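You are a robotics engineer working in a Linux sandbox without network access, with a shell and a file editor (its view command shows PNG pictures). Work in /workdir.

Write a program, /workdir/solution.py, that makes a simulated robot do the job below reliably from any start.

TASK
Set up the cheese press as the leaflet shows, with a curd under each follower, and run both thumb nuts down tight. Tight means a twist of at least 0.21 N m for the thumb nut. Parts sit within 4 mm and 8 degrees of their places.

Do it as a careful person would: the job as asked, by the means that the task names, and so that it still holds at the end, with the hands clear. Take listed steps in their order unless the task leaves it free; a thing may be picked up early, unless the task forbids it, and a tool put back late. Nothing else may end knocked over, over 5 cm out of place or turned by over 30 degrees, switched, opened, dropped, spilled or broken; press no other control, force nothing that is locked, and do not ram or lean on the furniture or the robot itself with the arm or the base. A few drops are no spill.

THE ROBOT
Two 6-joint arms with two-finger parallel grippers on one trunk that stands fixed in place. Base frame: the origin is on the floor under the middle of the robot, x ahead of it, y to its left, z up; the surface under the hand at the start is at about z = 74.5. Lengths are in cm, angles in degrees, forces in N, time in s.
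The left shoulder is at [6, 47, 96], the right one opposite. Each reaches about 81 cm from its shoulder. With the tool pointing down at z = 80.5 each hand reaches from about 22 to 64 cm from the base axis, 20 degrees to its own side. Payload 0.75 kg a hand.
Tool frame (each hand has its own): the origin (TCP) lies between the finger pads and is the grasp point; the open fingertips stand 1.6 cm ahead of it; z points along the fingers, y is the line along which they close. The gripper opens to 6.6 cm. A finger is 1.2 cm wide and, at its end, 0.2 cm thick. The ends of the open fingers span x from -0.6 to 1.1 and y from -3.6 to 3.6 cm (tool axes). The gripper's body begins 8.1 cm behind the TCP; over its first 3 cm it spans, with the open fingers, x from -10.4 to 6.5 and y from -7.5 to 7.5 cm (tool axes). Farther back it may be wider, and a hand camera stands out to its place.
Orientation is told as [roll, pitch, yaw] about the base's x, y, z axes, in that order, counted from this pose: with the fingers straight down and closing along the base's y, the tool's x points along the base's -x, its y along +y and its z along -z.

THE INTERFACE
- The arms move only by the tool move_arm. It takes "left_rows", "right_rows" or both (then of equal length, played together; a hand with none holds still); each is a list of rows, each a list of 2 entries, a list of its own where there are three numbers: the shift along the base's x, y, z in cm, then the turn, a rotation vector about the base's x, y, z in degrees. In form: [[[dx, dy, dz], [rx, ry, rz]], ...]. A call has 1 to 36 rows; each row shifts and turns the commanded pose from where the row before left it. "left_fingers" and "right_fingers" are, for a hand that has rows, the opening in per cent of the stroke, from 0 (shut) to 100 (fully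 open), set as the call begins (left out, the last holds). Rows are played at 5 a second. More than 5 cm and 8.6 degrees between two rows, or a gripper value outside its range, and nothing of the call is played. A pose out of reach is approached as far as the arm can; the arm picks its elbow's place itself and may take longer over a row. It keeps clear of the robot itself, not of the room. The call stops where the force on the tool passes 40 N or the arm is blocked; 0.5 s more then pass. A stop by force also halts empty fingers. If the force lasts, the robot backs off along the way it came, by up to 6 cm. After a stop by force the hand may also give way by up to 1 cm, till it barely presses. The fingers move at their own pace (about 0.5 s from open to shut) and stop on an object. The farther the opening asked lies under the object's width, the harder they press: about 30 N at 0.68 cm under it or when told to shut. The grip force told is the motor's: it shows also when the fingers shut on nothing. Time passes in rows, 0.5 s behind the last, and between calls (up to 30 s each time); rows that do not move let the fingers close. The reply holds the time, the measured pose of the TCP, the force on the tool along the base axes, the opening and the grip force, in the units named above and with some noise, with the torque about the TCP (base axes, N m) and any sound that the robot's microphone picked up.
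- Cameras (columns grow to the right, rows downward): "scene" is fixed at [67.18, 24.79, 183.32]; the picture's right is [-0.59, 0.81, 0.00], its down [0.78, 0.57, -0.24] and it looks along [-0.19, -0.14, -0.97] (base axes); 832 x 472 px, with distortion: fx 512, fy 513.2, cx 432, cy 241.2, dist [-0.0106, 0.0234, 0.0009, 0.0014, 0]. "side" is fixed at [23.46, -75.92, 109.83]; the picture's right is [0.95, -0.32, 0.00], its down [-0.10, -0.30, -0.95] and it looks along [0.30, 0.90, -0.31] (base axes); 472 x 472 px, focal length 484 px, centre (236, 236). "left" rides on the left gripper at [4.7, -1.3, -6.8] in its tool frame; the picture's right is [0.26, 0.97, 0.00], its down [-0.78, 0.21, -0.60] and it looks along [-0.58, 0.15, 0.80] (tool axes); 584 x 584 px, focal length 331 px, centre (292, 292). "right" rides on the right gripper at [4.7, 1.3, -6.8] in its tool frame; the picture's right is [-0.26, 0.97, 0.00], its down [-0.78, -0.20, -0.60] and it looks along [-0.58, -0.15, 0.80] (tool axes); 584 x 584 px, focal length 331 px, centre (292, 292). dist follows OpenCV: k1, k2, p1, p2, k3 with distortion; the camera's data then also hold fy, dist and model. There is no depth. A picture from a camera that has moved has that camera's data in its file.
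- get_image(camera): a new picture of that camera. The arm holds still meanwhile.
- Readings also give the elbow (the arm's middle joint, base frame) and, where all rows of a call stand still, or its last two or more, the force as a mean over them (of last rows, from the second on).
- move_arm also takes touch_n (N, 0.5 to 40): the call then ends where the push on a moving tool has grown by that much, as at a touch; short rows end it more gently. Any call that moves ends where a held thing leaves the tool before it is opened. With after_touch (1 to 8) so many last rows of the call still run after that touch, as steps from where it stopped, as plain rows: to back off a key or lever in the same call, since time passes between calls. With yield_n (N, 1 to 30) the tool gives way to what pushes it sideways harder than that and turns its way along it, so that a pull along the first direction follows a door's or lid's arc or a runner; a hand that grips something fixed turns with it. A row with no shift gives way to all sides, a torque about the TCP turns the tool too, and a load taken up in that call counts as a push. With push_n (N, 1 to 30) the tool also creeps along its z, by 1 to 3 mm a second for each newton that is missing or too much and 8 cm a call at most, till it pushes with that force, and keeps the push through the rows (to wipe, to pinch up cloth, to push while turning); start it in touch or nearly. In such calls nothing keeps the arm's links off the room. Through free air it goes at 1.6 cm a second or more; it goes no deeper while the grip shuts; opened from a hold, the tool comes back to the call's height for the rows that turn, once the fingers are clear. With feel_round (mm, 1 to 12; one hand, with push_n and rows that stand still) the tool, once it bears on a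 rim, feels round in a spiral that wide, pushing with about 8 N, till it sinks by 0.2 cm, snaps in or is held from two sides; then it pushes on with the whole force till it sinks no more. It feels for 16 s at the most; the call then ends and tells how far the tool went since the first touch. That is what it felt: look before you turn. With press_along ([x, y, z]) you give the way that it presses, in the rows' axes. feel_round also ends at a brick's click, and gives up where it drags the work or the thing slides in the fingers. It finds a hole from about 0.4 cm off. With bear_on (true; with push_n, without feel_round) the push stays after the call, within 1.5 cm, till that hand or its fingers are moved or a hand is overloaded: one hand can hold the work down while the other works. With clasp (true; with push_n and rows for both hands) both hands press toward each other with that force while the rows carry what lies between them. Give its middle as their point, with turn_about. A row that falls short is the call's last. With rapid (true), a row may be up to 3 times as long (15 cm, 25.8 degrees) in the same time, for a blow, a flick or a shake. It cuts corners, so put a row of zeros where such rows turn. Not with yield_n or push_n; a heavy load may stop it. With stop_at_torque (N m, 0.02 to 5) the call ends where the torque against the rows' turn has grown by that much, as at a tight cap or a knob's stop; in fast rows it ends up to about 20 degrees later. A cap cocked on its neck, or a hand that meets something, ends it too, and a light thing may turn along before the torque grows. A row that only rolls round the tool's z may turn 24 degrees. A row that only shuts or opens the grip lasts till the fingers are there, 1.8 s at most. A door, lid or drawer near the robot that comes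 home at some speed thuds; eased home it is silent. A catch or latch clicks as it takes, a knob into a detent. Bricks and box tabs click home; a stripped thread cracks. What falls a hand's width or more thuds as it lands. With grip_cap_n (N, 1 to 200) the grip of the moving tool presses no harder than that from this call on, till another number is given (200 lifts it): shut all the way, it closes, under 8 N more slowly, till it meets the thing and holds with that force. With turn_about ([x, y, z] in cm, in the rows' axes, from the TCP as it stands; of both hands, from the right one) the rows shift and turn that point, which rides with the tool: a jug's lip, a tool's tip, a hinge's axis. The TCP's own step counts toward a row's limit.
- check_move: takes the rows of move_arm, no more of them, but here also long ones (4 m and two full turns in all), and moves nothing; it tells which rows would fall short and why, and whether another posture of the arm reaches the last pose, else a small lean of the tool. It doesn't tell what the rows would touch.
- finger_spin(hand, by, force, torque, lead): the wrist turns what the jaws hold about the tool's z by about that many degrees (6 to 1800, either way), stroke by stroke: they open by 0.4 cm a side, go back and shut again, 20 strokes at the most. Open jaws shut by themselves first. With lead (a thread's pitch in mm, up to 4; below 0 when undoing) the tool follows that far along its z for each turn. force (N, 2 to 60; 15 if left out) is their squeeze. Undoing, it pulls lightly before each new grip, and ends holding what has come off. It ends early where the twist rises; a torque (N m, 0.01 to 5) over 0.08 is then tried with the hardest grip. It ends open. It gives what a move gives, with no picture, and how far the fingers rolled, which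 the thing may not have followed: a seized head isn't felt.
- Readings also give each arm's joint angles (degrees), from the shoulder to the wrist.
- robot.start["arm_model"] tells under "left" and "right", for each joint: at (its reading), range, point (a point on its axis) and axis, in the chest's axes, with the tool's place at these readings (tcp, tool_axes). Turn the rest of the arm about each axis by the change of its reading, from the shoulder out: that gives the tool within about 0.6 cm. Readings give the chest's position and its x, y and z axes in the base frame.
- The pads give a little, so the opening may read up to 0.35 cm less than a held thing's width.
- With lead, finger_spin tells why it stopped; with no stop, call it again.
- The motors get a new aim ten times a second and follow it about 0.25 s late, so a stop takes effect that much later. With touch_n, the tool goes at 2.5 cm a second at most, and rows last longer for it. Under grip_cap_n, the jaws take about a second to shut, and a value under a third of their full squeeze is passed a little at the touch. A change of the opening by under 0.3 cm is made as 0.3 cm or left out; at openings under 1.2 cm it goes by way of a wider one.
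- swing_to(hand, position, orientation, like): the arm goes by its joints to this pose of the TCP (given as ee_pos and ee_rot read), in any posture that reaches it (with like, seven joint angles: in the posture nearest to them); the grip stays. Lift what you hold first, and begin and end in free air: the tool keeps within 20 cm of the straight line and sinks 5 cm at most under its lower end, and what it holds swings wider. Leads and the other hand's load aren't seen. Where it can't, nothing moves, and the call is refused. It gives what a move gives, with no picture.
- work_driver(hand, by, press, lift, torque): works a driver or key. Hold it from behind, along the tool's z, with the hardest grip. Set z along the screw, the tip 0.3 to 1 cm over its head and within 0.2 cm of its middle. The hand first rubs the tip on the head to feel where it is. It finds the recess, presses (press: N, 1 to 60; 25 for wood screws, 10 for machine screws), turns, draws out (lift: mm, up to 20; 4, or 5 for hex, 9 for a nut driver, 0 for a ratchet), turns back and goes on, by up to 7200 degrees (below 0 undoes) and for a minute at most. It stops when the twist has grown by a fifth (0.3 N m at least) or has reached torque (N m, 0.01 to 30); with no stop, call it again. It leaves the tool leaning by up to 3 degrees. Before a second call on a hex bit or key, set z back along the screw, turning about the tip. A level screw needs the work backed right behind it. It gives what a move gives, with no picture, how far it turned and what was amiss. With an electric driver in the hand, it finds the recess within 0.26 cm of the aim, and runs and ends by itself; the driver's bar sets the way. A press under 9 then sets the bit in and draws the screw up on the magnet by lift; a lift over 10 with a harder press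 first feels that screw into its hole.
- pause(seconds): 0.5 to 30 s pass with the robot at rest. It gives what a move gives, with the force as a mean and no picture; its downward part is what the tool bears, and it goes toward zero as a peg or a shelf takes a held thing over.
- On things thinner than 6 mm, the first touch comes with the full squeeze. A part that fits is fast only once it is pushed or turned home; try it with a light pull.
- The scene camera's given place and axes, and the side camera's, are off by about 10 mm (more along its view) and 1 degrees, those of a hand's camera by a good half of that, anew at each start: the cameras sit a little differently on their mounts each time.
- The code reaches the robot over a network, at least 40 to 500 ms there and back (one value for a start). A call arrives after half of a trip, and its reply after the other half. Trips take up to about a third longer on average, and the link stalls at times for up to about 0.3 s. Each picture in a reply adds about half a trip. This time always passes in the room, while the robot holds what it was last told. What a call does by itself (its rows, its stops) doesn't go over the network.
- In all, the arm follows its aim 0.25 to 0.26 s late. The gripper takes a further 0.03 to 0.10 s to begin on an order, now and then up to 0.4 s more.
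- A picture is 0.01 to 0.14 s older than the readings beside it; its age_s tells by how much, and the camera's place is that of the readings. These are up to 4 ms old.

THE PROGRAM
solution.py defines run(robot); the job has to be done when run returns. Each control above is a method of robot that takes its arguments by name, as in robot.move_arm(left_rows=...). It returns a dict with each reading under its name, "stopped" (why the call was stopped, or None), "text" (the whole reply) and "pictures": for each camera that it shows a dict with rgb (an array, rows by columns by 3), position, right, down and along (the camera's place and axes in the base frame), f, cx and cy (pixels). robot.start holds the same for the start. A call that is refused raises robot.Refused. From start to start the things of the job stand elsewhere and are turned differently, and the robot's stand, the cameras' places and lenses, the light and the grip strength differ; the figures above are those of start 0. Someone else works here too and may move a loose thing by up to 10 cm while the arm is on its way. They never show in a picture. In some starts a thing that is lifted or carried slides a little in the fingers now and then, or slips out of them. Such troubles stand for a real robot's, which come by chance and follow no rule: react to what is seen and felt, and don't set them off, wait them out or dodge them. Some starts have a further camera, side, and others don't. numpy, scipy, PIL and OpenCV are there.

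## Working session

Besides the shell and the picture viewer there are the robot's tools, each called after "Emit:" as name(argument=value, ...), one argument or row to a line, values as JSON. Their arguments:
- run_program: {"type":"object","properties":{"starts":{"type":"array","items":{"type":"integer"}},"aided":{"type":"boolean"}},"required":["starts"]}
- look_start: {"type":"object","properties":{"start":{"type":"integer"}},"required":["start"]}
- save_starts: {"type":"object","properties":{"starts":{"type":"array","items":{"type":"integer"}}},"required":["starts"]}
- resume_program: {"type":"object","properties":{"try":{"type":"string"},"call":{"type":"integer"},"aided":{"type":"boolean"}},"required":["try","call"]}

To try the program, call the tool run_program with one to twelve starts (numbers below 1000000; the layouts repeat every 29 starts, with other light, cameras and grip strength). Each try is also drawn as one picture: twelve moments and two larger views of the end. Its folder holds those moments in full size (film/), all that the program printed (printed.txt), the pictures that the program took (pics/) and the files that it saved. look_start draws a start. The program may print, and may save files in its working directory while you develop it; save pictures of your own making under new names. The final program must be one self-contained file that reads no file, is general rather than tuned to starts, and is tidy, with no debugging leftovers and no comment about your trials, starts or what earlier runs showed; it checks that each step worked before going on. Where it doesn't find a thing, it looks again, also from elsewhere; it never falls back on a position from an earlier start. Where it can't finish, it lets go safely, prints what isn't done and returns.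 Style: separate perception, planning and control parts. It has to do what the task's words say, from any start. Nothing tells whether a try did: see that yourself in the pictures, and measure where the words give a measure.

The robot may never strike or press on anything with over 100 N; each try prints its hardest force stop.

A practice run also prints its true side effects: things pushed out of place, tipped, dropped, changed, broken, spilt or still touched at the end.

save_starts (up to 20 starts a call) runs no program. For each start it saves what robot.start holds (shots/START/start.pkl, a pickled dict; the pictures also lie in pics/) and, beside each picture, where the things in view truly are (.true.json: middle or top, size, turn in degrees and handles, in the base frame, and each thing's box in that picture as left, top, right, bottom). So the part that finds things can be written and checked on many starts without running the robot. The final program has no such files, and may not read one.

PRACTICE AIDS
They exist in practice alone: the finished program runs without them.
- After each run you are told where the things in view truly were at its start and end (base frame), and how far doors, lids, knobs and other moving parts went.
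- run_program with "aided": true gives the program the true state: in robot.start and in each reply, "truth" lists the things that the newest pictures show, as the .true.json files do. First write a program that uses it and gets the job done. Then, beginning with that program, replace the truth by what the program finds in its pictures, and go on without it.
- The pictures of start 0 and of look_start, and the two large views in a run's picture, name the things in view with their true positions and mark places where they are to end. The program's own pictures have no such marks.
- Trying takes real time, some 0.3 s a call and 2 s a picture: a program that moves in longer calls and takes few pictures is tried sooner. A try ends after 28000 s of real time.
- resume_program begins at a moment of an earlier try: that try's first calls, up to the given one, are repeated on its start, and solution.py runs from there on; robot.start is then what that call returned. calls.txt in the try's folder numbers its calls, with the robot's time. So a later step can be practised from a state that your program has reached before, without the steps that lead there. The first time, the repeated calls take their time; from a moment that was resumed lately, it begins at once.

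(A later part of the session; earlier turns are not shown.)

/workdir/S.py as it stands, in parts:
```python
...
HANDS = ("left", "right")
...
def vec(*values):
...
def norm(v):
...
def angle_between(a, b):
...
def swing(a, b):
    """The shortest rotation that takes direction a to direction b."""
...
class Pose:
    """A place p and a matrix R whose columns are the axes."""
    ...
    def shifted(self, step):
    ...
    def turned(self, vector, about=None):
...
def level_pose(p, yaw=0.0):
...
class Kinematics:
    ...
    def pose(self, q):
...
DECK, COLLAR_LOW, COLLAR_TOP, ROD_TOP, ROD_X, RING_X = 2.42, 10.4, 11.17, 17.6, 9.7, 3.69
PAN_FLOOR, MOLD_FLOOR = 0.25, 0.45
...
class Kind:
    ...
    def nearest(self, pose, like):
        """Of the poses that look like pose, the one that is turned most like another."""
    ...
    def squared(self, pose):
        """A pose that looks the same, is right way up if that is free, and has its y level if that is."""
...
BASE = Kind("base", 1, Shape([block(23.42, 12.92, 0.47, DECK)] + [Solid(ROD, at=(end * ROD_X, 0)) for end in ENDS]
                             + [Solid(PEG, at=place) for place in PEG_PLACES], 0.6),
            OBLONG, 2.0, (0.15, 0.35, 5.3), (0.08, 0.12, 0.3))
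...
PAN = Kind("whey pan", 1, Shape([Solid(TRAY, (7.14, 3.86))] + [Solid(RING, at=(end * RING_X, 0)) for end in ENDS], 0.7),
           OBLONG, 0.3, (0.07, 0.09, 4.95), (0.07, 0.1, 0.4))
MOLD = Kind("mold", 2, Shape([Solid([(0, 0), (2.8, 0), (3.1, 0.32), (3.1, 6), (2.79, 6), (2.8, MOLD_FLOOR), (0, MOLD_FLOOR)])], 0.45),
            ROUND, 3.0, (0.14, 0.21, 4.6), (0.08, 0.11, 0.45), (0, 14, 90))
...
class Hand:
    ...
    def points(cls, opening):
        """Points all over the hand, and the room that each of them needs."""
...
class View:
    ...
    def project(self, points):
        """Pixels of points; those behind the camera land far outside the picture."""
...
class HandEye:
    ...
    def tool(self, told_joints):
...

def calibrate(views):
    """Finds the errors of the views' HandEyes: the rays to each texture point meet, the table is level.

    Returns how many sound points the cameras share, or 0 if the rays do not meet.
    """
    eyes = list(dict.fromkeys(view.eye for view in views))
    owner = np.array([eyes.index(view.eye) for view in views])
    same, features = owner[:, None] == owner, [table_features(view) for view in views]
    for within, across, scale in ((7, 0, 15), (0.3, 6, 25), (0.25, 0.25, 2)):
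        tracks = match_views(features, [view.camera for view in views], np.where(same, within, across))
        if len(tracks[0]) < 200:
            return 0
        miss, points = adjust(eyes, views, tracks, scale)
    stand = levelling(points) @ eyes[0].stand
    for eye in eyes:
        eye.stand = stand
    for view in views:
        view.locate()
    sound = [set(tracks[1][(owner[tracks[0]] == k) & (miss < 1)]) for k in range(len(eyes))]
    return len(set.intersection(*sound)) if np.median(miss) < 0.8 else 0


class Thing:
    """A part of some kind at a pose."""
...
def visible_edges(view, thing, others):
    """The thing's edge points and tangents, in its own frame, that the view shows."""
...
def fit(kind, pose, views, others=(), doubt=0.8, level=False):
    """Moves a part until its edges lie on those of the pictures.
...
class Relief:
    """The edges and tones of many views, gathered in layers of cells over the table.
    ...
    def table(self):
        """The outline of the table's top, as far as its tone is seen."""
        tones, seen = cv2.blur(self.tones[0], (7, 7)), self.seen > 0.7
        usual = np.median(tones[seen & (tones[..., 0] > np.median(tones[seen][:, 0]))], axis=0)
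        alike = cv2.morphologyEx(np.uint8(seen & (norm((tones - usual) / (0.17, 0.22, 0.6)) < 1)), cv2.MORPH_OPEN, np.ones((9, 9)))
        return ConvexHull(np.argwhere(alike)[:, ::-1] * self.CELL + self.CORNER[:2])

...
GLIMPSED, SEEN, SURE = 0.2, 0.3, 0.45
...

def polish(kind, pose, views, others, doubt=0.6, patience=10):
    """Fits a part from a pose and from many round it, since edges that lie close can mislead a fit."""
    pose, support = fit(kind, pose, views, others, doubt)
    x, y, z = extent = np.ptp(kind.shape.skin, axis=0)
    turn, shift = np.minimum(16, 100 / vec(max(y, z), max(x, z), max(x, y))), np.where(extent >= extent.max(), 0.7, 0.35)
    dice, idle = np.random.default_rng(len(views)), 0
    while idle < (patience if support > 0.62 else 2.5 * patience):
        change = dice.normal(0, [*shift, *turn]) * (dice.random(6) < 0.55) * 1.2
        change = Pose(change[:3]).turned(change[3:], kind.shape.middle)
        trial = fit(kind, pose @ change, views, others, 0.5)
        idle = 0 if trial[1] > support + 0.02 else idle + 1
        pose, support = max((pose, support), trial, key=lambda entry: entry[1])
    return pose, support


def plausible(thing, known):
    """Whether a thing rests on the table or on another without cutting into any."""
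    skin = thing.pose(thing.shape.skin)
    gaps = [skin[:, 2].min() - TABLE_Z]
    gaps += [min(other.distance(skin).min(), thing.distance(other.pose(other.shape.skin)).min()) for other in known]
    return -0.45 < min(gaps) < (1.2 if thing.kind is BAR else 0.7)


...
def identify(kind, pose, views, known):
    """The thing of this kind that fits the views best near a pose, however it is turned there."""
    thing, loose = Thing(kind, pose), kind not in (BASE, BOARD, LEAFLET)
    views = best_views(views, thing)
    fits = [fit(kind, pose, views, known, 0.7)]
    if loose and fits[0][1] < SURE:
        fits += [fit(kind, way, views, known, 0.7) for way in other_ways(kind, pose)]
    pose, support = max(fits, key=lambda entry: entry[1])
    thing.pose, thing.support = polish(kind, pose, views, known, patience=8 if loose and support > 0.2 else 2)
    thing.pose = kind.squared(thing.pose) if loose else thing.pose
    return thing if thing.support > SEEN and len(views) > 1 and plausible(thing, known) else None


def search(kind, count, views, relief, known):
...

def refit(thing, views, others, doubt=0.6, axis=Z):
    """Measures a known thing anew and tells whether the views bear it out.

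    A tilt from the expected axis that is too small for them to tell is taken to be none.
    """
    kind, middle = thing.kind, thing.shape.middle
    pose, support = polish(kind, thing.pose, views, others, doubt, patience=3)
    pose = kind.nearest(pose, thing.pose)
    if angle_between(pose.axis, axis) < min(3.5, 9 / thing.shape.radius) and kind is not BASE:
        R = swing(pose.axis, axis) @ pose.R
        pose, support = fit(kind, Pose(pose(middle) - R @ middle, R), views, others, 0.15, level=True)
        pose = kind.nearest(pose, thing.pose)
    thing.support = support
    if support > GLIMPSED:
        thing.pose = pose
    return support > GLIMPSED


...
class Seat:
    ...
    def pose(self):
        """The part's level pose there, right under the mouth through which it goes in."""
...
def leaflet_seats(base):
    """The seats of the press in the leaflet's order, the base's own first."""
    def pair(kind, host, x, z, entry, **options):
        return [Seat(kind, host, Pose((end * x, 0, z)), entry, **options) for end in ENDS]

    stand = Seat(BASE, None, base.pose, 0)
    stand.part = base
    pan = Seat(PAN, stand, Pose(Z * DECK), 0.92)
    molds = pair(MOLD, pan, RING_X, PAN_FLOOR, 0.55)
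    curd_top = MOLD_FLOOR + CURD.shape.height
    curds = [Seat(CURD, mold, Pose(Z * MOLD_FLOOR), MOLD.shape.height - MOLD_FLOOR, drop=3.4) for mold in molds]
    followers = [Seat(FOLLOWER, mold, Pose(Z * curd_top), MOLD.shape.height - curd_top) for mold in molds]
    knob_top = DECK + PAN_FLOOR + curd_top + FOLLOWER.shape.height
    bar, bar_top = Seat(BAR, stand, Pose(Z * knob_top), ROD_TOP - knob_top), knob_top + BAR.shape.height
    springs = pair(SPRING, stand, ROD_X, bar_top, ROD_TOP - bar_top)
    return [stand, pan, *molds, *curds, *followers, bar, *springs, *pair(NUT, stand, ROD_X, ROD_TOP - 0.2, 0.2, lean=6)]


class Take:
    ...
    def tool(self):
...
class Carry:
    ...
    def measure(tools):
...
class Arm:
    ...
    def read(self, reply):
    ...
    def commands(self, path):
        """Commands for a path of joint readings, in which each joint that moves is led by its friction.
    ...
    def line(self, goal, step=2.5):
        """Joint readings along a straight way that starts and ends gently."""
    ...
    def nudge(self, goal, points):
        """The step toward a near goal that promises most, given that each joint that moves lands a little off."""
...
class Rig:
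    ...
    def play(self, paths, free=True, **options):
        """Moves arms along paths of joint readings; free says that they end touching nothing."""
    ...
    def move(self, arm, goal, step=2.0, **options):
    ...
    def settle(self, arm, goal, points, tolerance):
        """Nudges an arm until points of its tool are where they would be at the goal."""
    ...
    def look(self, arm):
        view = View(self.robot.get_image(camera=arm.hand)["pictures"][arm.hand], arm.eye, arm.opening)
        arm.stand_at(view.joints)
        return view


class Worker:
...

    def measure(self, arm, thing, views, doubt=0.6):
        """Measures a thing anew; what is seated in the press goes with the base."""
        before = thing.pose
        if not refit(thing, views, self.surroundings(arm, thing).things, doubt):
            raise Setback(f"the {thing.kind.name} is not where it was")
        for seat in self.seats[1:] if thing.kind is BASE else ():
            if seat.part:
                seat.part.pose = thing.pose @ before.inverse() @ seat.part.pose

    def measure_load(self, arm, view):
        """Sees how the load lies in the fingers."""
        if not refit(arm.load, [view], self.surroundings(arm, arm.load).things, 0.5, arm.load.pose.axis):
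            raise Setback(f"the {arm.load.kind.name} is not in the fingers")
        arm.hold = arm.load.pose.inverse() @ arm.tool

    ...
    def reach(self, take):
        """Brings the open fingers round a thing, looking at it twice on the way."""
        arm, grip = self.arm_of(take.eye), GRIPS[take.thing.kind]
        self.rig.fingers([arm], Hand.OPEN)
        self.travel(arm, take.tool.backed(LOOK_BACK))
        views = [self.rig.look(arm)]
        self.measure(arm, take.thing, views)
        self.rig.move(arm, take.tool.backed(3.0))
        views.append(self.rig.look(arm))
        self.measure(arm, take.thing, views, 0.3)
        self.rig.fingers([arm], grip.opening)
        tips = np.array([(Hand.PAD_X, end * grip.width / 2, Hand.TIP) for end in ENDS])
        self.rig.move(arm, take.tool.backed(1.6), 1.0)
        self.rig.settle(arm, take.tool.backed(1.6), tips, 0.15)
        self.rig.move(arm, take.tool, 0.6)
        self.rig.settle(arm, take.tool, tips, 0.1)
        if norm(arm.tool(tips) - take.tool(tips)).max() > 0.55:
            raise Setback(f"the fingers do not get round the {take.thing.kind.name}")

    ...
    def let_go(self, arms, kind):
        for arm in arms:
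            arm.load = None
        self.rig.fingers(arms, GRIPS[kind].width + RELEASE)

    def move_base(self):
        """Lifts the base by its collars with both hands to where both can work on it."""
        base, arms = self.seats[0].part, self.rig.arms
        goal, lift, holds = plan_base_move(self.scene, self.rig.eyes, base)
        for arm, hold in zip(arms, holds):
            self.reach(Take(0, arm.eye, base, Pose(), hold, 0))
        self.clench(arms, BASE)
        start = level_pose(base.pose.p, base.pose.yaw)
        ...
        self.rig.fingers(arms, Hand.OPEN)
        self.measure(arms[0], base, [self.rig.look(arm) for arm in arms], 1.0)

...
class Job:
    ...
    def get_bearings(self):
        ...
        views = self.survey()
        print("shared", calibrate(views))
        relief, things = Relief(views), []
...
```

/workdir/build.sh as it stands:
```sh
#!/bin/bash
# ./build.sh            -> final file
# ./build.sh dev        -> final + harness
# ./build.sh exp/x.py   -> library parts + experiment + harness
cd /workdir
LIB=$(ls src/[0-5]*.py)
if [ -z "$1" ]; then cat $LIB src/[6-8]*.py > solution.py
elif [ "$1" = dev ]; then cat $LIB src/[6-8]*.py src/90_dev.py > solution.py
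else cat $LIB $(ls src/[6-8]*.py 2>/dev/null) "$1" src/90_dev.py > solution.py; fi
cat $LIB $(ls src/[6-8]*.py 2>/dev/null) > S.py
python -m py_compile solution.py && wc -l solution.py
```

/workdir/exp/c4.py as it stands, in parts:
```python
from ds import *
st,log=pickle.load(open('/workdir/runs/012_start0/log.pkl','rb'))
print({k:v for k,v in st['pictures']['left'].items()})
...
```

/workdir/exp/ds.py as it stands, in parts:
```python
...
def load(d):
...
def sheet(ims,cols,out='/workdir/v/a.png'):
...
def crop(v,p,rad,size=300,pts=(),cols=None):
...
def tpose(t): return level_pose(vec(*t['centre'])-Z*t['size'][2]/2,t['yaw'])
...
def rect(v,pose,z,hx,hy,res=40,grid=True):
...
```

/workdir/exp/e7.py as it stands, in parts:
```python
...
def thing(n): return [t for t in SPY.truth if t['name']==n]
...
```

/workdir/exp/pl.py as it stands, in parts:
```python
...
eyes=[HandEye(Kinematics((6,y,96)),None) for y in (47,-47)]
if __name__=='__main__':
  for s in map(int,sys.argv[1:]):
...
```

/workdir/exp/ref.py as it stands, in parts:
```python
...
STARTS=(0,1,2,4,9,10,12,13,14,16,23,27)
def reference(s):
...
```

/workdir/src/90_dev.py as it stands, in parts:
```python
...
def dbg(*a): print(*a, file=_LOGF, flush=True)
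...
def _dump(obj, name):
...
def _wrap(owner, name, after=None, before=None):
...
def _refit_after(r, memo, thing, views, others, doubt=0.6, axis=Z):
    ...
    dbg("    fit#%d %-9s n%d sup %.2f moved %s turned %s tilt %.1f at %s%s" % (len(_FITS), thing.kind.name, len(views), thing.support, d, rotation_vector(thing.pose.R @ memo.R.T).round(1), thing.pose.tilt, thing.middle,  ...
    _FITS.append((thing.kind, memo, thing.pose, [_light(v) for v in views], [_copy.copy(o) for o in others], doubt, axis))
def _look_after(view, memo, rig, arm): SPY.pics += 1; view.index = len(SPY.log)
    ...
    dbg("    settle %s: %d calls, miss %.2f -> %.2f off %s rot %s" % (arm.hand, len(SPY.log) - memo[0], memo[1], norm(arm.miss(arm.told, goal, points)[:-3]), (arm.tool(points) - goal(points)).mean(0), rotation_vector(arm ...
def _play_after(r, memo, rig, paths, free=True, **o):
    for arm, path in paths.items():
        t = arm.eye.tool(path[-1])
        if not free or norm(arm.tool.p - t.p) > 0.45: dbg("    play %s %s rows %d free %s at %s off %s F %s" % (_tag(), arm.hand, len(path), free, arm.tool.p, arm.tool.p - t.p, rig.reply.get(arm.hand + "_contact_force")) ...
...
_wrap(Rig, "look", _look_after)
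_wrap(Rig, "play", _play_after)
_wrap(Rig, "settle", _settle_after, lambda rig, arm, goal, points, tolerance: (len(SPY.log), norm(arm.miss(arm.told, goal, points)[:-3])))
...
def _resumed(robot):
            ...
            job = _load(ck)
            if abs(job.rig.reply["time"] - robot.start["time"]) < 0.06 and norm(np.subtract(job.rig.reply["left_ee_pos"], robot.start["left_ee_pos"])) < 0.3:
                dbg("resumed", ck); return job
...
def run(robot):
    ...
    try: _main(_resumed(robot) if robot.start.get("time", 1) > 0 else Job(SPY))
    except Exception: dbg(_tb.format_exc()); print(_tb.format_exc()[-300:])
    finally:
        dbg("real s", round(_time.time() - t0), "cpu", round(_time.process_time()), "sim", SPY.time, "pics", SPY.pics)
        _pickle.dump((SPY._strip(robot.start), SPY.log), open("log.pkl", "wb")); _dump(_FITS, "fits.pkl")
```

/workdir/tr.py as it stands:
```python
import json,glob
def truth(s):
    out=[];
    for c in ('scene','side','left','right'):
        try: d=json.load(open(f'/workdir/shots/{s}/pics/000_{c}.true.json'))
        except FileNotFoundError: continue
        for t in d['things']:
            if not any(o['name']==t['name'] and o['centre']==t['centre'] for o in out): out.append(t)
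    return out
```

View /workdir/runs/013_start0/film.png

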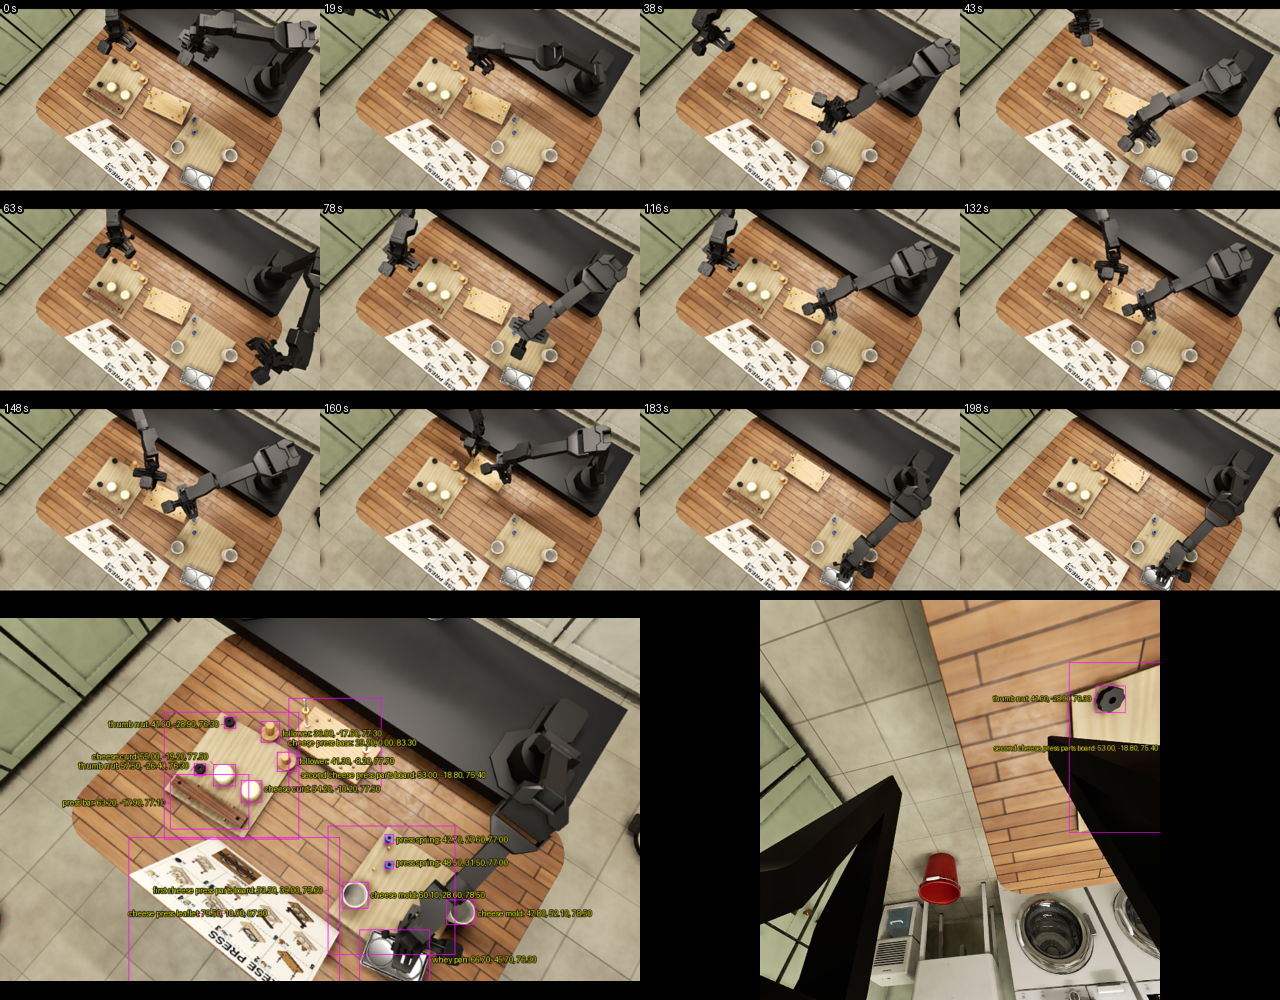

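```bash
cd /workdir; ls runs/013_start0/pics | grep png | tr '\n' ' '; cat > exp/rp.py <<'E'
from ds import *
import S,glob
def _reg():
    reg={k:v for k,v in vars(S).items() if isinstance(v,(Kind,type)) and not k.startswith('_')}
    reg.update({k+'.shape':v.shape for k,v in reg.items() if isinstance(v,Kind)}); reg['SPY']=None
    return reg
def unp(f):
    reg=_reg()
    class U(pickle.Unpickler):
        def persistent_load(s,k): return reg[k]
    return U(open(f,'rb')).load()
def rdir(r): return glob.glob('/workdir/runs/%s*'%r)[0] if not r.startswith('/') else r
_order={}
def fill(r,v):
    if v.rgb is None:
        d=rdir(r)
        if d not in _order:
            log=pickle.load(open(d+'/log.pkl','rb'))[1]; idx=[i+1 for i,c in enumerate(log) if c[0]=='get_image']
            files=[f for f in sorted(glob.glob(d+'/pics/*.png'),key=lambda f:int(f.split('/')[-1].split('_')[0])) if not f.split('/')[-1].startswith('000')]
            _order[d]=dict(zip(idx,files[-len(idx):]))
        v.rgb=cv2.imread(_order[d][v.index])[...,::-1].copy()
    return v
def fits(r): return unp(rdir(r)+'/fits.pkl')
def get(r,i,F=None):
    kind,p0,p1,V,others,doubt,axis=(F or fits(r))[i]
    return kind,p0,p1,[fill(r,v) for v in V],others,doubt,axis
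def full(v,things,others=(),scale=1.0):
    im=cv2.resize(v.rgb,None,fx=scale,fy=scale,interpolation=cv2.INTER_CUBIC)
    for t,c in zip(things,((255,0,0),(0,255,0),(0,128,255))):
        for q in (v.project(t.pose(visible_edges(v,t,others)[0]))+.5)*scale-.5: cv2.circle(im,(int(q[0]*16),int(q[1]*16)),14,c,-1,cv2.LINE_AA,4)
    return im[::-1,::-1].copy()
if __name__=='__main__':
    r=sys.argv[1]; F=fits(r); ims=[]
    for a in sys.argv[2:]:
        kind,p0,p1,V,others,doubt,axis=get(r,int(a.strip('f')),F); v=V[-1]
        if a.endswith('f') or kind.shape.radius>8: im=full(v,[Thing(kind,p1),Thing(kind,p0)],others,.85)
        else:
            pts=[v.project(p(visible_edges(v,Thing(kind,p),others)[0])) for p in (p1,p0)]
            im=crop(v,p1(kind.shape.middle),kind.shape.radius*1.5,496,np.vstack(pts),[(255,0,0)]*len(pts[0])+[(0,255,0)]*len(pts[1]))
        cv2.putText(im,'%s %s'%(a,kind.name),(5,20),0,.6,(255,255,0),2); ims.append(im)
    sheet(ims,3)
E
python exp/rp.py 013 5 6 4
```

```text
000_left.png 000_right.png 000_scene.png 000_side.png 005_left.png 006_right.png 008_left.png 009_right.png 012_left.png 013_right.png 016_left.png 017_right.png 019_left.png 020_right.png 023_left.png 024_right.png 026_left.png 028_right.png 030_left.png 031_right.png 034_left.png 035_right.png 038_left.png 039_right.png 041_left.png 042_right.png 045_left.png 046_right.png 048_left.png 050_right.png 054_left.png 057_left.png 068_right.png 070_right.png 087_left.png 088_right.png 093_left.png 096_left.png 
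```

View /workdir/v/a.png

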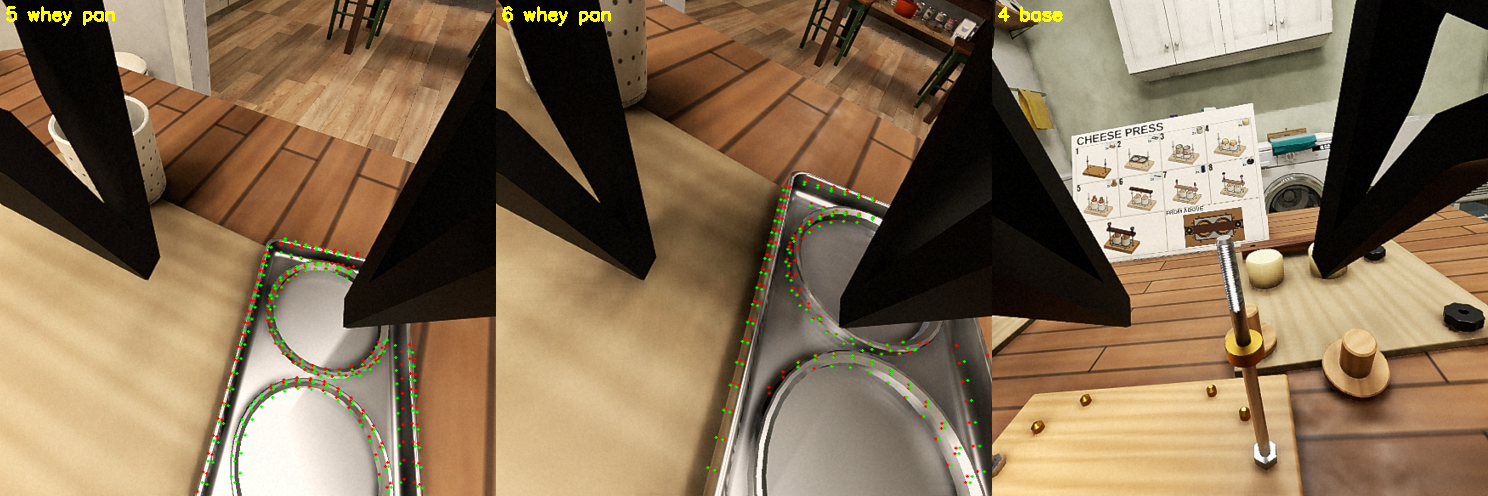

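```bash
cd /workdir; export OMP_NUM_THREADS=1; cat > exp/c6.py <<'E'
from rp import *
kind,p0,p1,V,others,doubt,axis=get('013',6)
p0=get('013',5)[1]
lv=level_pose([*p0.p[:2],75.5],p0.yaw)
SV=[fill('013',v) for v in unp(rdir('013')+'/survey_41.pkl')] if 0 else None
for name,vs in (('v0',V[:1]),('v1',V[1:]),('both',V)):
    for nm,p,l in (('locked3',p0,True),('level',lv,True),('free from level',lv,False)):
        q,s=fit(kind,p,vs,others,.6,l); print(name,nm,'%.2f'%s,q.p,'%.1f'%q.tilt,'%.1f'%q.yaw)
q,s=fit(kind,lv,V,others,.6,True)
ims=[]
for v in V:
    ims+=[full(v,[Thing(kind,q)],others,2)[400:,450:],full(v,[],others,2)[400:,450:]]
sheet(ims,2)
E
python exp/c6.py
```

```text
v0 locked3 0.56 [65.52 45.86 75.43] 2.7 103.8
v0 level 0.55 [65.52 45.96 75.25] 0.0 103.9
v0 free from level 0.54 [65.52 45.92 75.34] 1.9 103.8
v1 locked3 0.33 [65.58 46.06 75.33] 2.7 103.3
v1 level 0.34 [65.49 45.96 75.63] 0.0 103.8
v1 free from level 0.36 [65.59 45.97 75.5 ] 1.3 102.1
both locked3 0.42 [65.51 45.91 75.44] 2.7 103.9
both level 0.46 [65.54 45.95 75.28] 0.0 103.6
both free from level 0.46 [65.5  45.94 75.38] 1.6 103.6
```

View /workdir/v/a.png

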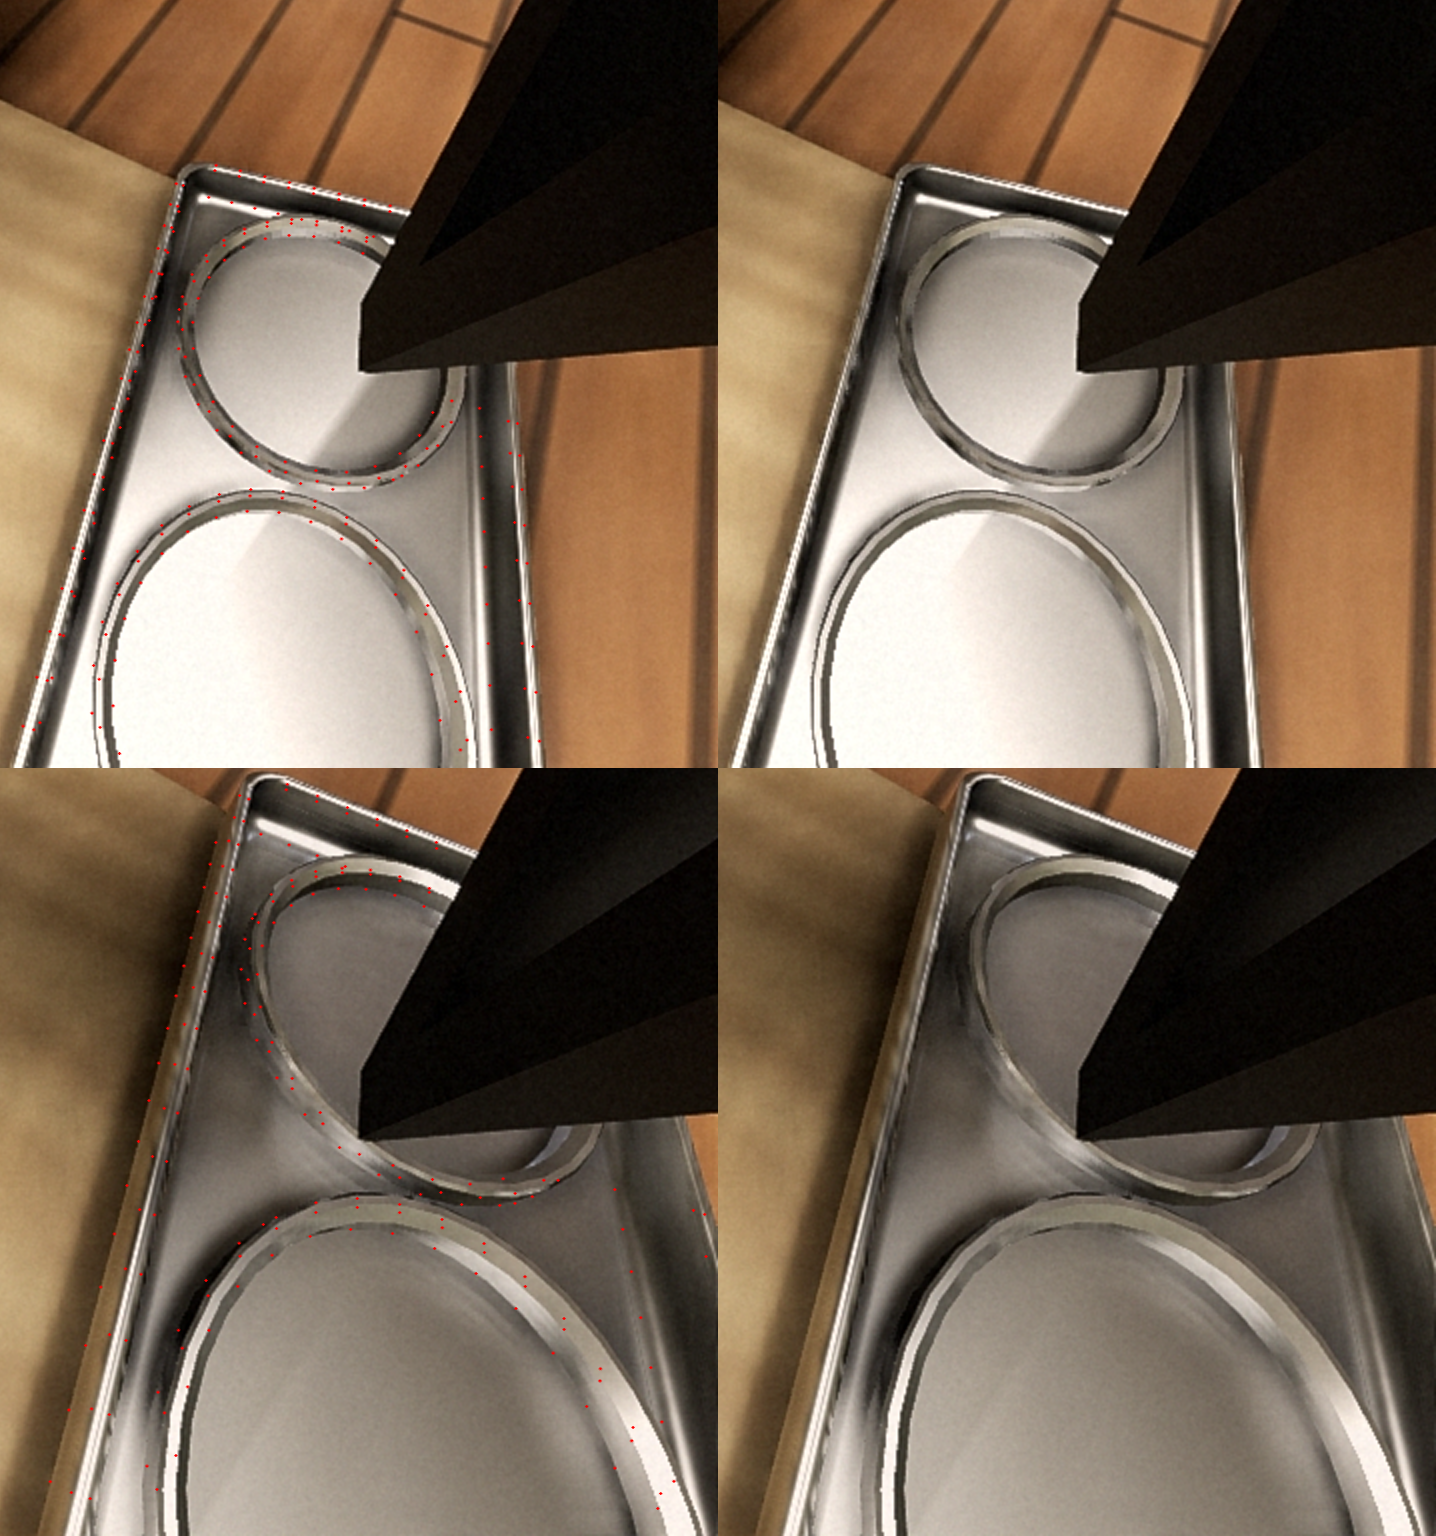

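```bash
cd /workdir; export OMP_NUM_THREADS=1; cat > exp/ed.py <<'E'
def sub(f,a,b,n=1):
    import glob
    f=glob.glob('/workdir/src/%s*'%f)[0] if '/' not in f else f
    s=open(f).read(); assert a in s,(f,a); open(f,'w').write(s.replace(a,b,n))
def between(f,a,b,new):
    import glob
    f=glob.glob('/workdir/src/%s*'%f)[0] if '/' not in f else f
    s=open(f).read(); i=s.index(a); j=s.index(b,i) if b else len(s); open(f,'w').write(s[:i]+new+s[j:])
E
PYTHONPATH=exp python - <<'E'
from ed import *
between('30','def polish','def plausible','''def polish(kind, pose, views, others, doubt=0.6, patience=10, level=False):
    """Fits a part from a pose and from many round it, since edges that lie close can mislead a fit."""
    pose, support = fit(kind, pose, views, others, doubt, level)
    x, y, z = extent = np.ptp(kind.shape.skin, axis=0)
    turn, shift = np.minimum(16, 100 / vec(max(y, z), max(x, z), max(x, y))), np.where(extent >= extent.max(), 0.7, 0.35)
    dice, idle = np.random.default_rng(len(views)), 0
    while idle < (patience if support > 0.62 else 2.5 * patience):
        change = dice.normal(0, [*shift, *turn]) * (dice.random(6) < 0.55) * 1.2
        change = Pose(change[:3]).turned(change[3:] * (not level, not level, 1), kind.shape.middle)
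        trial = fit(kind, pose @ change, views, others, 0.5, level)
        idle = 0 if trial[1] > support + 0.02 else idle + 1
        pose, support = max((pose, support), trial, key=lambda entry: entry[1])
    return pose, support


def straighten(kind, pose, support, views, others, axis):
    """Gives a fitted part the axis that is expected of it, unless the views clearly tell of another."""
    middle = kind.shape.middle
    if angle_between(pose.axis, axis) < 15:
        R = swing(pose.axis, axis) @ pose.R
        straight = polish(kind, Pose(pose(middle) - R @ middle, R), views, others, 0.4, patience=2, level=True)
        if straight[1] > support - 0.07:
            return straight
    return pose, support


''')
sub('30','''    thing.pose, thing.support = polish(kind, pose, views, known, patience=8 if loose and support > 0.2 else 2)
    thing.pose = kind.squared(thing.pose) if loose else thing.pose
''','''    thing.pose, thing.support = polish(kind, pose, views, known, patience=8 if loose and support > 0.2 else 2)
    if loose and thing.support > SEEN:
        pose, thing.support = straighten(kind, kind.squared(thing.pose), thing.support, views, known, Z)
        thing.pose = kind.squared(pose)
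''')
between('30','def refit',None,'''def refit(thing, views, others, doubt=0.6):
    """Measures a known thing anew and tells whether the views bear it out."""
    kind, before = thing.kind, thing.pose
    pose, thing.support = polish(kind, before, views, others, doubt, patience=3)
    if kind is not BASE:
        kept = fit(kind, before, views, others, doubt, level=True)
        found = straighten(kind, kind.nearest(pose, before), thing.support, views, others, before.axis)
        pose, thing.support = kept if kept[1] > max(found[1] - 0.03, thing.support - 0.07) else found
    if thing.support > GLIMPSED:
        thing.pose = kind.nearest(pose, before)
    return thing.support > GLIMPSED
''')
sub('60',', 0.5, arm.load.pose.axis):',', 0.5):')
sub('90','doubt=0.6, axis=Z):','doubt=0.6):')
sub('90','doubt, axis))','doubt, None))')
sub('40','molds = pair(MOLD, pan, RING_X, PAN_FLOOR, 0.55)','molds = pair(MOLD, stand, RING_X, DECK + PAN_FLOOR, 0.55)')
sub('60','''        self.rig.move(arm, take.tool, 0.6)
        self.rig.settle(arm, take.tool, tips, 0.1)
        if norm(arm.tool(tips) - take.tool(tips)).max() > 0.55:''','''        self.rig.move(arm, take.tool.shifted(-0.05 * Z), 0.6, free=False)
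        if norm(arm.tool(tips) - take.tool(tips)).max() > 0.2:
            self.rig.play({arm: [arm.told + arm.nudge(take.tool, tips)]}, free=False)
        if norm(arm.tool(tips) - take.tool(tips)).max() > 0.55:''')
sub('60','self.measure(arms[0], base, [self.rig.look(arm) for arm in arms], 1.0)','''for arm in arms:
            self.measure(arm, base, [self.rig.look(arm)], 1.0)''')
sub('90','''def _play_after(r, memo, rig, paths, free=True, **o):
    for arm, path in paths.items():
''','''_PLAYS = []
def _play_after(r, memo, rig, paths, free=True, **o):
    for arm, path in paths.items():
        _PLAYS.append((arm.hand, free, bool(arm.load), memo[arm.hand][0], path, memo[arm.hand][1], arm.told, len(SPY.log)))
''')
sub('90','_wrap(Rig, "play", _play_after)','_wrap(Rig, "play", _play_after, lambda rig, paths, *a, **k: {arm.hand: (arm.told, arm.commands(p)[1]) for arm, p in paths.items()})')
sub('90','_dump(_FITS, "fits.pkl")','_dump(_FITS, "fits.pkl"); _dump(_PLAYS, "plays.pkl")')
sub('90','print(_tb.format_exc()[-300:])','print(_tb.format_exc().splitlines()[-1])')
sub('90','except Exception: dbg(_tb.format_exc())','except Exception: dbg("\\n".join(l for l in _tb.format_exc().splitlines() if "File" in l and " in g" not in l or not l.startswith(" ")))')
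sub('70','print("shared", calibrate(views))','calibrate(views)')
E
./build.sh dev; echo 013_start0 > resume.txt; cat > exp/c7.py <<'E'
from rp import *
r=sys.argv[1]; V=[fill(r,v) for v in unp(glob.glob(rdir(r)+'/survey_*.pkl')[0])]
R=Relief(V); H=R.table(); im=np.clip((np.exp(R.tones[0]@np.linalg.inv(np.float32([[1, 0, 1 / 3], [-1, 1, 1 / 3], [0, -1, 1 / 3]])))-8),0,255).astype(np.uint8)
im=cv2.resize(im,None,fx=2,fy=2); P=((H.points[H.vertices]-R.CORNER[:2])/R.CELL*2).astype(np.int32); cv2.polylines(im,[P],True,(0,255,0),1)
for x in range(20,80,10): cv2.line(im,((x-16)*8,0),((x-16)*8,30),(0,0,255),1)
sheet([im.transpose(1,0,2)],1)
E
python exp/c7.py 013
```

```text
1823 solution.py
```

View /workdir/v/a.png

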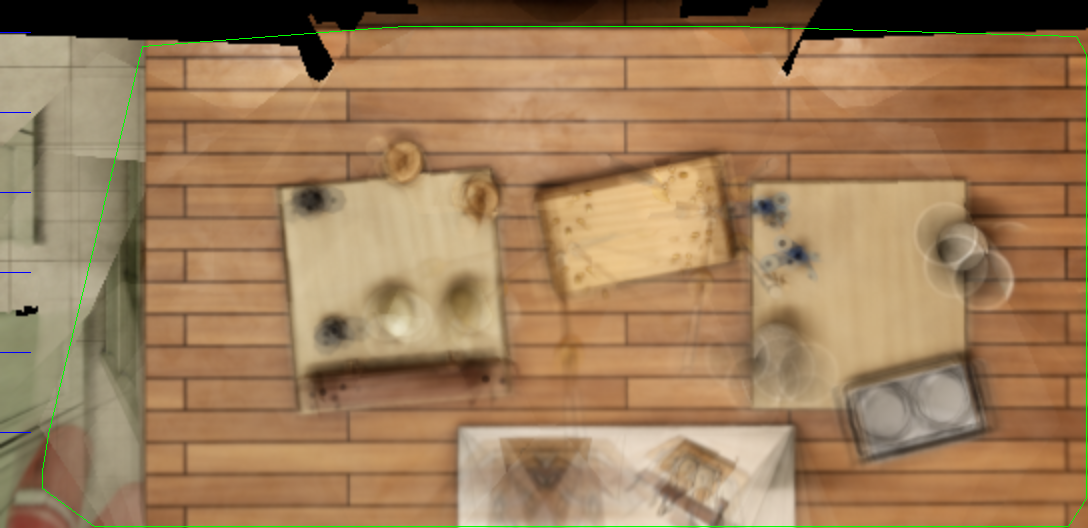

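Emit:
resume_program(
  try="013_start0",
  call=72,
  aided=true,
)

```text
start 0: the program ran to its end; ended at 166 s after 0 calls; force stops 0; side effects: none; picture: runs/014_start0/film.png
truly, at the start (base frame, cm): cheese press base middle [44.9, 11.2, 83.3], turned 101.0 degrees; whey pan middle [66.7, 45.7, 76.3], turned 103.0 degrees; cheese mold middle [47.8, 52.1, 78.5], turned -107.0 degrees; cheese curd middle [54.2, -10.2, 77.5], turned -85.0 degrees; follower middle [36.8, -17.6, 77.3], turned 173.0 degrees; cheese mold middle [60.1, 28.6, 78.5], turned -52.0 degrees; cheese curd middle [55.0, -19.2, 77.5], turned -85.0 degrees; follower middle [41.3, -8.2, 77.7], turned -61.0 degrees; press bar middle [63.2, -17.9, 77.1], turned -85.0 degrees; press spring middle [48.5, 31.5, 77.0], turned 86.0 degrees; press spring middle [42.7, 27.6, 77.0], turned -178.0 degrees; thumb nut middle [57.5, -26.4, 76.3], turned 131.0 degrees; thumb nut middle [41.6, -28.9, 76.3], turned 155.0 degrees; second cheese press parts board middle [53.0, -18.8, 75.4], turned -85.0 degrees
truly, at the end (base frame, cm): cheese press base middle [29.2, 0.0, 83.3], turned 91.0 degrees; whey pan middle [66.7, 45.7, 76.3], turned 103.0 degrees; cheese mold middle [47.8, 52.1, 78.5], turned -107.0 degrees; cheese curd middle [54.2, -10.2, 77.5], turned -85.0 degrees; follower middle [36.8, -17.6, 77.3], turned 173.0 degrees; cheese mold middle [60.1, 28.6, 78.5], turned -52.0 degrees; cheese curd middle [55.0, -19.2, 77.5], turned -85.0 degrees; follower middle [41.3, -8.2, 77.7], turned -61.0 degrees; press bar middle [63.2, -17.9, 77.1], turned -85.0 degrees; press spring middle [48.5, 31.5, 77.0], turned 86.0 degrees; press spring middle [42.7, 27.6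, 77.0], turned -178.0 degrees; thumb nut middle [57.5, -26.4, 76.3], turned 131.0 degrees; thumb nut middle [41.6, -28.9, 76.3], turned 155.0 degrees; second cheese press parts board middle [53.0, -18.8, 75.4], turned -85.0 degrees; first cheese press parts board middle [53.5, 39.0, 75.6], turned -90.0 degrees
RuntimeError: no checkpoint for time 166.1
```

```bash
cd /workdir; export OMP_NUM_THREADS=1; PYTHONPATH=exp python - <<'E'
from ed import *
sub('30','''        return ConvexHull(np.argwhere(alike)[:, ::-1] * self.CELL + self.CORNER[:2])''','''        _, patch_of, sizes, _ = cv2.connectedComponentsWithStats(alike)
        large = sizes[:, cv2.CC_STAT_AREA] > 0.25 * sizes[1:, cv2.CC_STAT_AREA].max()
        return ConvexHull(np.argwhere(large[patch_of] & (alike > 0))[:, ::-1] * self.CELL + self.CORNER[:2])''')
sub('90','if abs(job.rig.reply["time"] - robot.start["time"]) < 0.06 and norm(np.subtract(job.rig.reply["left_ee_pos"], robot.start["left_ee_pos"])) < 0.3:','if -0.06 < robot.start["time"] - job.rig.reply["time"] < 2.5 and all(norm(np.subtract(job.rig.reply[h + "_ee_pos"], robot.start[h + "_ee_pos"])) < 0.4 for h in HANDS):')
E
./build.sh dev
```

```text
1825 solution.py
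```

Emit:
resume_program(
  try="013_start0",
  call=72,
  aided=true,
)

```text
start 0: the program ran to its end; ended at 194 s after 12 calls; force stops 0; side effects: cheese press board1 is still touched; picture: runs/015_start0/film.png
truly, at the start (base frame, cm): cheese press base middle [44.9, 11.2, 83.3], turned 101.0 degrees; whey pan middle [66.7, 45.7, 76.3], turned 103.0 degrees; cheese mold middle [47.8, 52.1, 78.5], turned -107.0 degrees; cheese curd middle [54.2, -10.2, 77.5], turned -85.0 degrees; follower middle [36.8, -17.6, 77.3], turned 173.0 degrees; cheese mold middle [60.1, 28.6, 78.5], turned -52.0 degrees; cheese curd middle [55.0, -19.2, 77.5], turned -85.0 degrees; follower middle [41.3, -8.2, 77.7], turned -61.0 degrees; press bar middle [63.2, -17.9, 77.1], turned -85.0 degrees; press spring middle [48.5, 31.5, 77.0], turned 86.0 degrees; press spring middle [42.7, 27.6, 77.0], turned -178.0 degrees; thumb nut middle [57.5, -26.4, 76.3], turned 131.0 degrees; thumb nut middle [41.6, -28.9, 76.3], turned 155.0 degrees; second cheese press parts board middle [53.0, -18.8, 75.4], turned -85.0 degrees
truly, at the end (base frame, cm): cheese press base middle [29.2, 0.0, 83.3], turned 91.0 degrees; whey pan middle [66.7, 45.7, 76.3], turned 103.0 degrees; cheese mold middle [47.8, 52.1, 78.5], turned -107.0 degrees; cheese curd middle [54.2, -10.2, 77.5], turned -85.0 degrees; follower middle [36.8, -17.6, 77.3], turned 173.0 degrees; cheese mold middle [60.1, 28.6, 78.5], turned -52.0 degrees; cheese curd middle [55.0, -19.2, 77.5], turned -85.0 degrees; follower middle [41.3, -8.2, 77.7], turned -61.0 degrees; press bar middle [63.2, -17.9, 77.1], turned -85.0 degrees; press spring middle [48.5, 31.5, 77.0], turned 86.0 degrees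; press spring middle [42.7, 27.6, 77.0], turned -178.0 degrees; thumb nut middle [57.5, -26.4, 76.3], turned 131.0 degrees; thumb nut middle [41.6, -28.9, 76.3], turned 155.0 degrees; first cheese press parts board middle [53.5, 39.0, 75.6], turned -90.0 degrees; cheese press leaflet middle [79.5, 10.0, 87.8], turned -90.0 degrees; second cheese press parts board middle [53.0, -18.8, 75.4], turned -85.0 degrees
<run_path>.Setback: the fingers do not get round the whey pan
```

```bash
cd /workdir; cat runs/015_start0/dev.txt | cut -c1-200
```

```text
resumed /workdir/runs/013_start0/ck_72.pkl
checkpoint 0 time 166.1 cpu 1
    play [1 172s] right rows 19 free True at [ 33.21 -47.12 101.49] off [ 0.21 -0.12  0.49] F [-0.8, 1.0, -3.3]
[1 172s] REACH left whey pan lean 5 roll -5 p [0.3  4.46 2.1 ] cost 0.2 tool tilt 2
    play [3 180s] left rows 28 free True at [61.25 45.49 84.97] off [0.2  0.38 0.26] F [8.1, 0.3, 0.6]
    fit#0 whey pan  n1 sup 0.55 moved [-0.12  0.15 -0.32] turned [  6.5 -13.7  -0.6] tilt 12.4 at [65.54 46.05 75.89]
    play [5 183s] left rows 6 free True at [59.95 45.03 78.61] off [-0.19  0.13 -0.5 ] F [7.1, -0.5, -3.7]
    fit#1 whey pan  n2 sup 0.48 moved [-0.    0.01  0.01] turned [0. 0. 0.] tilt 12.4 at [65.54 46.05 75.9 ]
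    play [8 187s] left rows 3 free True at [60.87 45.05 78.22] off [ 0.35 -0.02  0.44] F [3.7, -0.8, 2.3]
    settle left: 2 calls, miss 0.25 -> 0.11 off [ 0.07  0.08 -0.05] rot [ 0.5  0.1 -0.1]
    play [11 192s] left rows 5 free False at [61.4  45.11 77.34] off [ 0.43 -0.14  1.14] F [-5.3, 0.3, 7.2]
    play [12 194s] left rows 1 free False at [61.39 45.09 77.32] off [ 0.41 -0.15  1.06] F [-0.3, -1.4, 8.8]
Traceback (most recent call last):
  File "solution.py", line 1821, in run
  File "solution.py", line 1817, in <lambda>
  File "solution.py", line 1725, in do
  File "solution.py", line 1719, in next_step
  File "solution.py", line 1706, in fill
  File "solution.py", line 1586, in pick
  File "solution.py", line 1571, in reach
<run_path>.Setback: the fingers do not get round the whey pan
real s 26 cpu 2 sim 193.7 pics 2
```

```bash
cd /workdir; export OMP_NUM_THREADS=1; cat > exp/c8.py <<'E'
from rp import *
from ref import reference,STARTS
ims=[]
for s in (0,1,2,9):
    V=[v for v in load(f'runs/011_start{s}') if v.tag=='whey pan']
    p=[p for n,p,_,_ in reference(s) if n=='whey pan'][0]
    p,sup=polish(PAN,level_pose(p.p,p.yaw),V,[],.3,3,True); print(s,len(V),p.p,sup)
    for v in V[:3]:
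        im=rect(v,p,1.6,8.5,5.2,29,False)
        for z,c in ((1.6,(255,0,0)),):
            for q in PAN.shape.points[np.abs(PAN.shape.points[:,2]-z)<.01]: cv2.circle(im,(int((q[0]+8.5)*29*16),int((5.2-q[1])*29*16)),12,c,-1,cv2.LINE_AA,4)
        ims.append(im)
sheet(ims,3)
kind,p0,p1,V,others,doubt,axis=get('015',0)
for nm,p,l in (('locked3',p0,True),('level',level_pose([*p0.p[:2],75.5],p0.yaw),True)):
    q,s=fit(kind,p,V,others,.6,l); print(nm,'%.2f'%s,q.p,'%.1f'%q.tilt,'%.1f'%q.yaw)
E
python exp/c8.py
```

```text
0 0 [65.59 45.76 75.46] 0.0
1 0 [64.58 42.83 75.4 ] 0.0
2 0 [59.77 40.12 75.33] 0.0
9 0 [70.53 41.07 75.45] 0.0Traceback (most recent call last):
  File "/workdir/exp/c8.py", line 13, in <module>
    sheet(ims,3)
    ~~~~~^^^^^^^
  File "/workdir/exp/ds.py", line 17, in sheet
    h=max(i.shape[0] for i in ims); w=max(i.shape[1] for i in ims); cols=min(cols,len(ims)); rows=(len(ims)+cols-1)//cols
ValueError: max() iterable argument is empty
```

View /workdir/v/a.png

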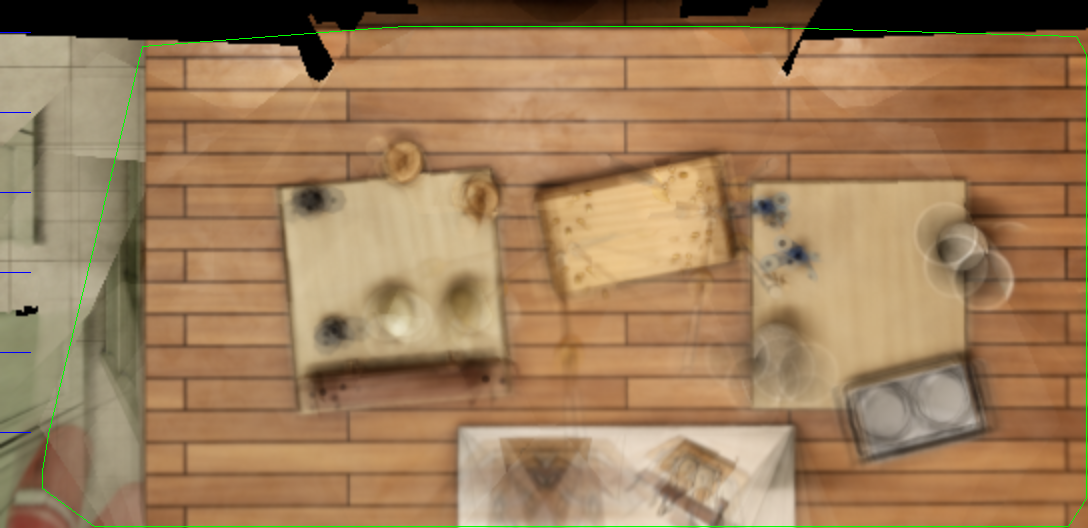

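```bash
cd /workdir; export OMP_NUM_THREADS=1; cat > exp/c8.py <<'E'
from rp import *
ims=[]; DATA=[]
for s in (0,16):
    V=[v for v in load(f'runs/012_start{s}') if v.tag=='whey pan']
    t=[t for t in truth(s) if t['name']=='whey pan'][0]
    p=max((fit(PAN,tpose(t).shifted(vec(a,b,0)),V,[],.7,True) for a in (-1,0,1) for b in (-.5,0,.5)),key=lambda e:e[1])[0]
    p,sup=polish(PAN,p,V,[],.3,3,True); print(s,len(V),p.p,sup); DATA.append((p,V))
    for v in V[:4]:
        im=rect(v,p,1.6,8.5,5.2,44,False)
        for z,c in ((1.6,(255,0,0)),):
            for q in PAN.shape.points[np.abs(PAN.shape.points[:,2]-z)<.01]: cv2.circle(im,(int((q[0]+8.5)*44*16),int((5.2-q[1])*44*16)),16,c,-1,cv2.LINE_AA,4)
        ims.append(im)
if __name__=='__main__':
  sheet(ims[:2]+ims[4:6],2)
  kind,p0,p1,V,others,doubt,axis=get('015',0)
  for nm,p,l in (('locked3',p0,True),('level',level_pose([*p0.p[:2],75.5],p0.yaw),True)):
    q,s=fit(kind,p,V,others,.6,l); print(nm,'%.2f'%s,q.p,'%.1f'%q.tilt,'%.1f'%q.yaw)
E
python exp/c8.py
```

```text
0 6 [65.67 45.85 75.62] 0.5055840682181516
16 6 [61.57 39.89 75.46] 0.523035462299119
locked3 0.49 [65.53 45.93 75.46] 2.7 103.7
level 0.52 [65.55 46.02 75.23] 0.0 103.8
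```

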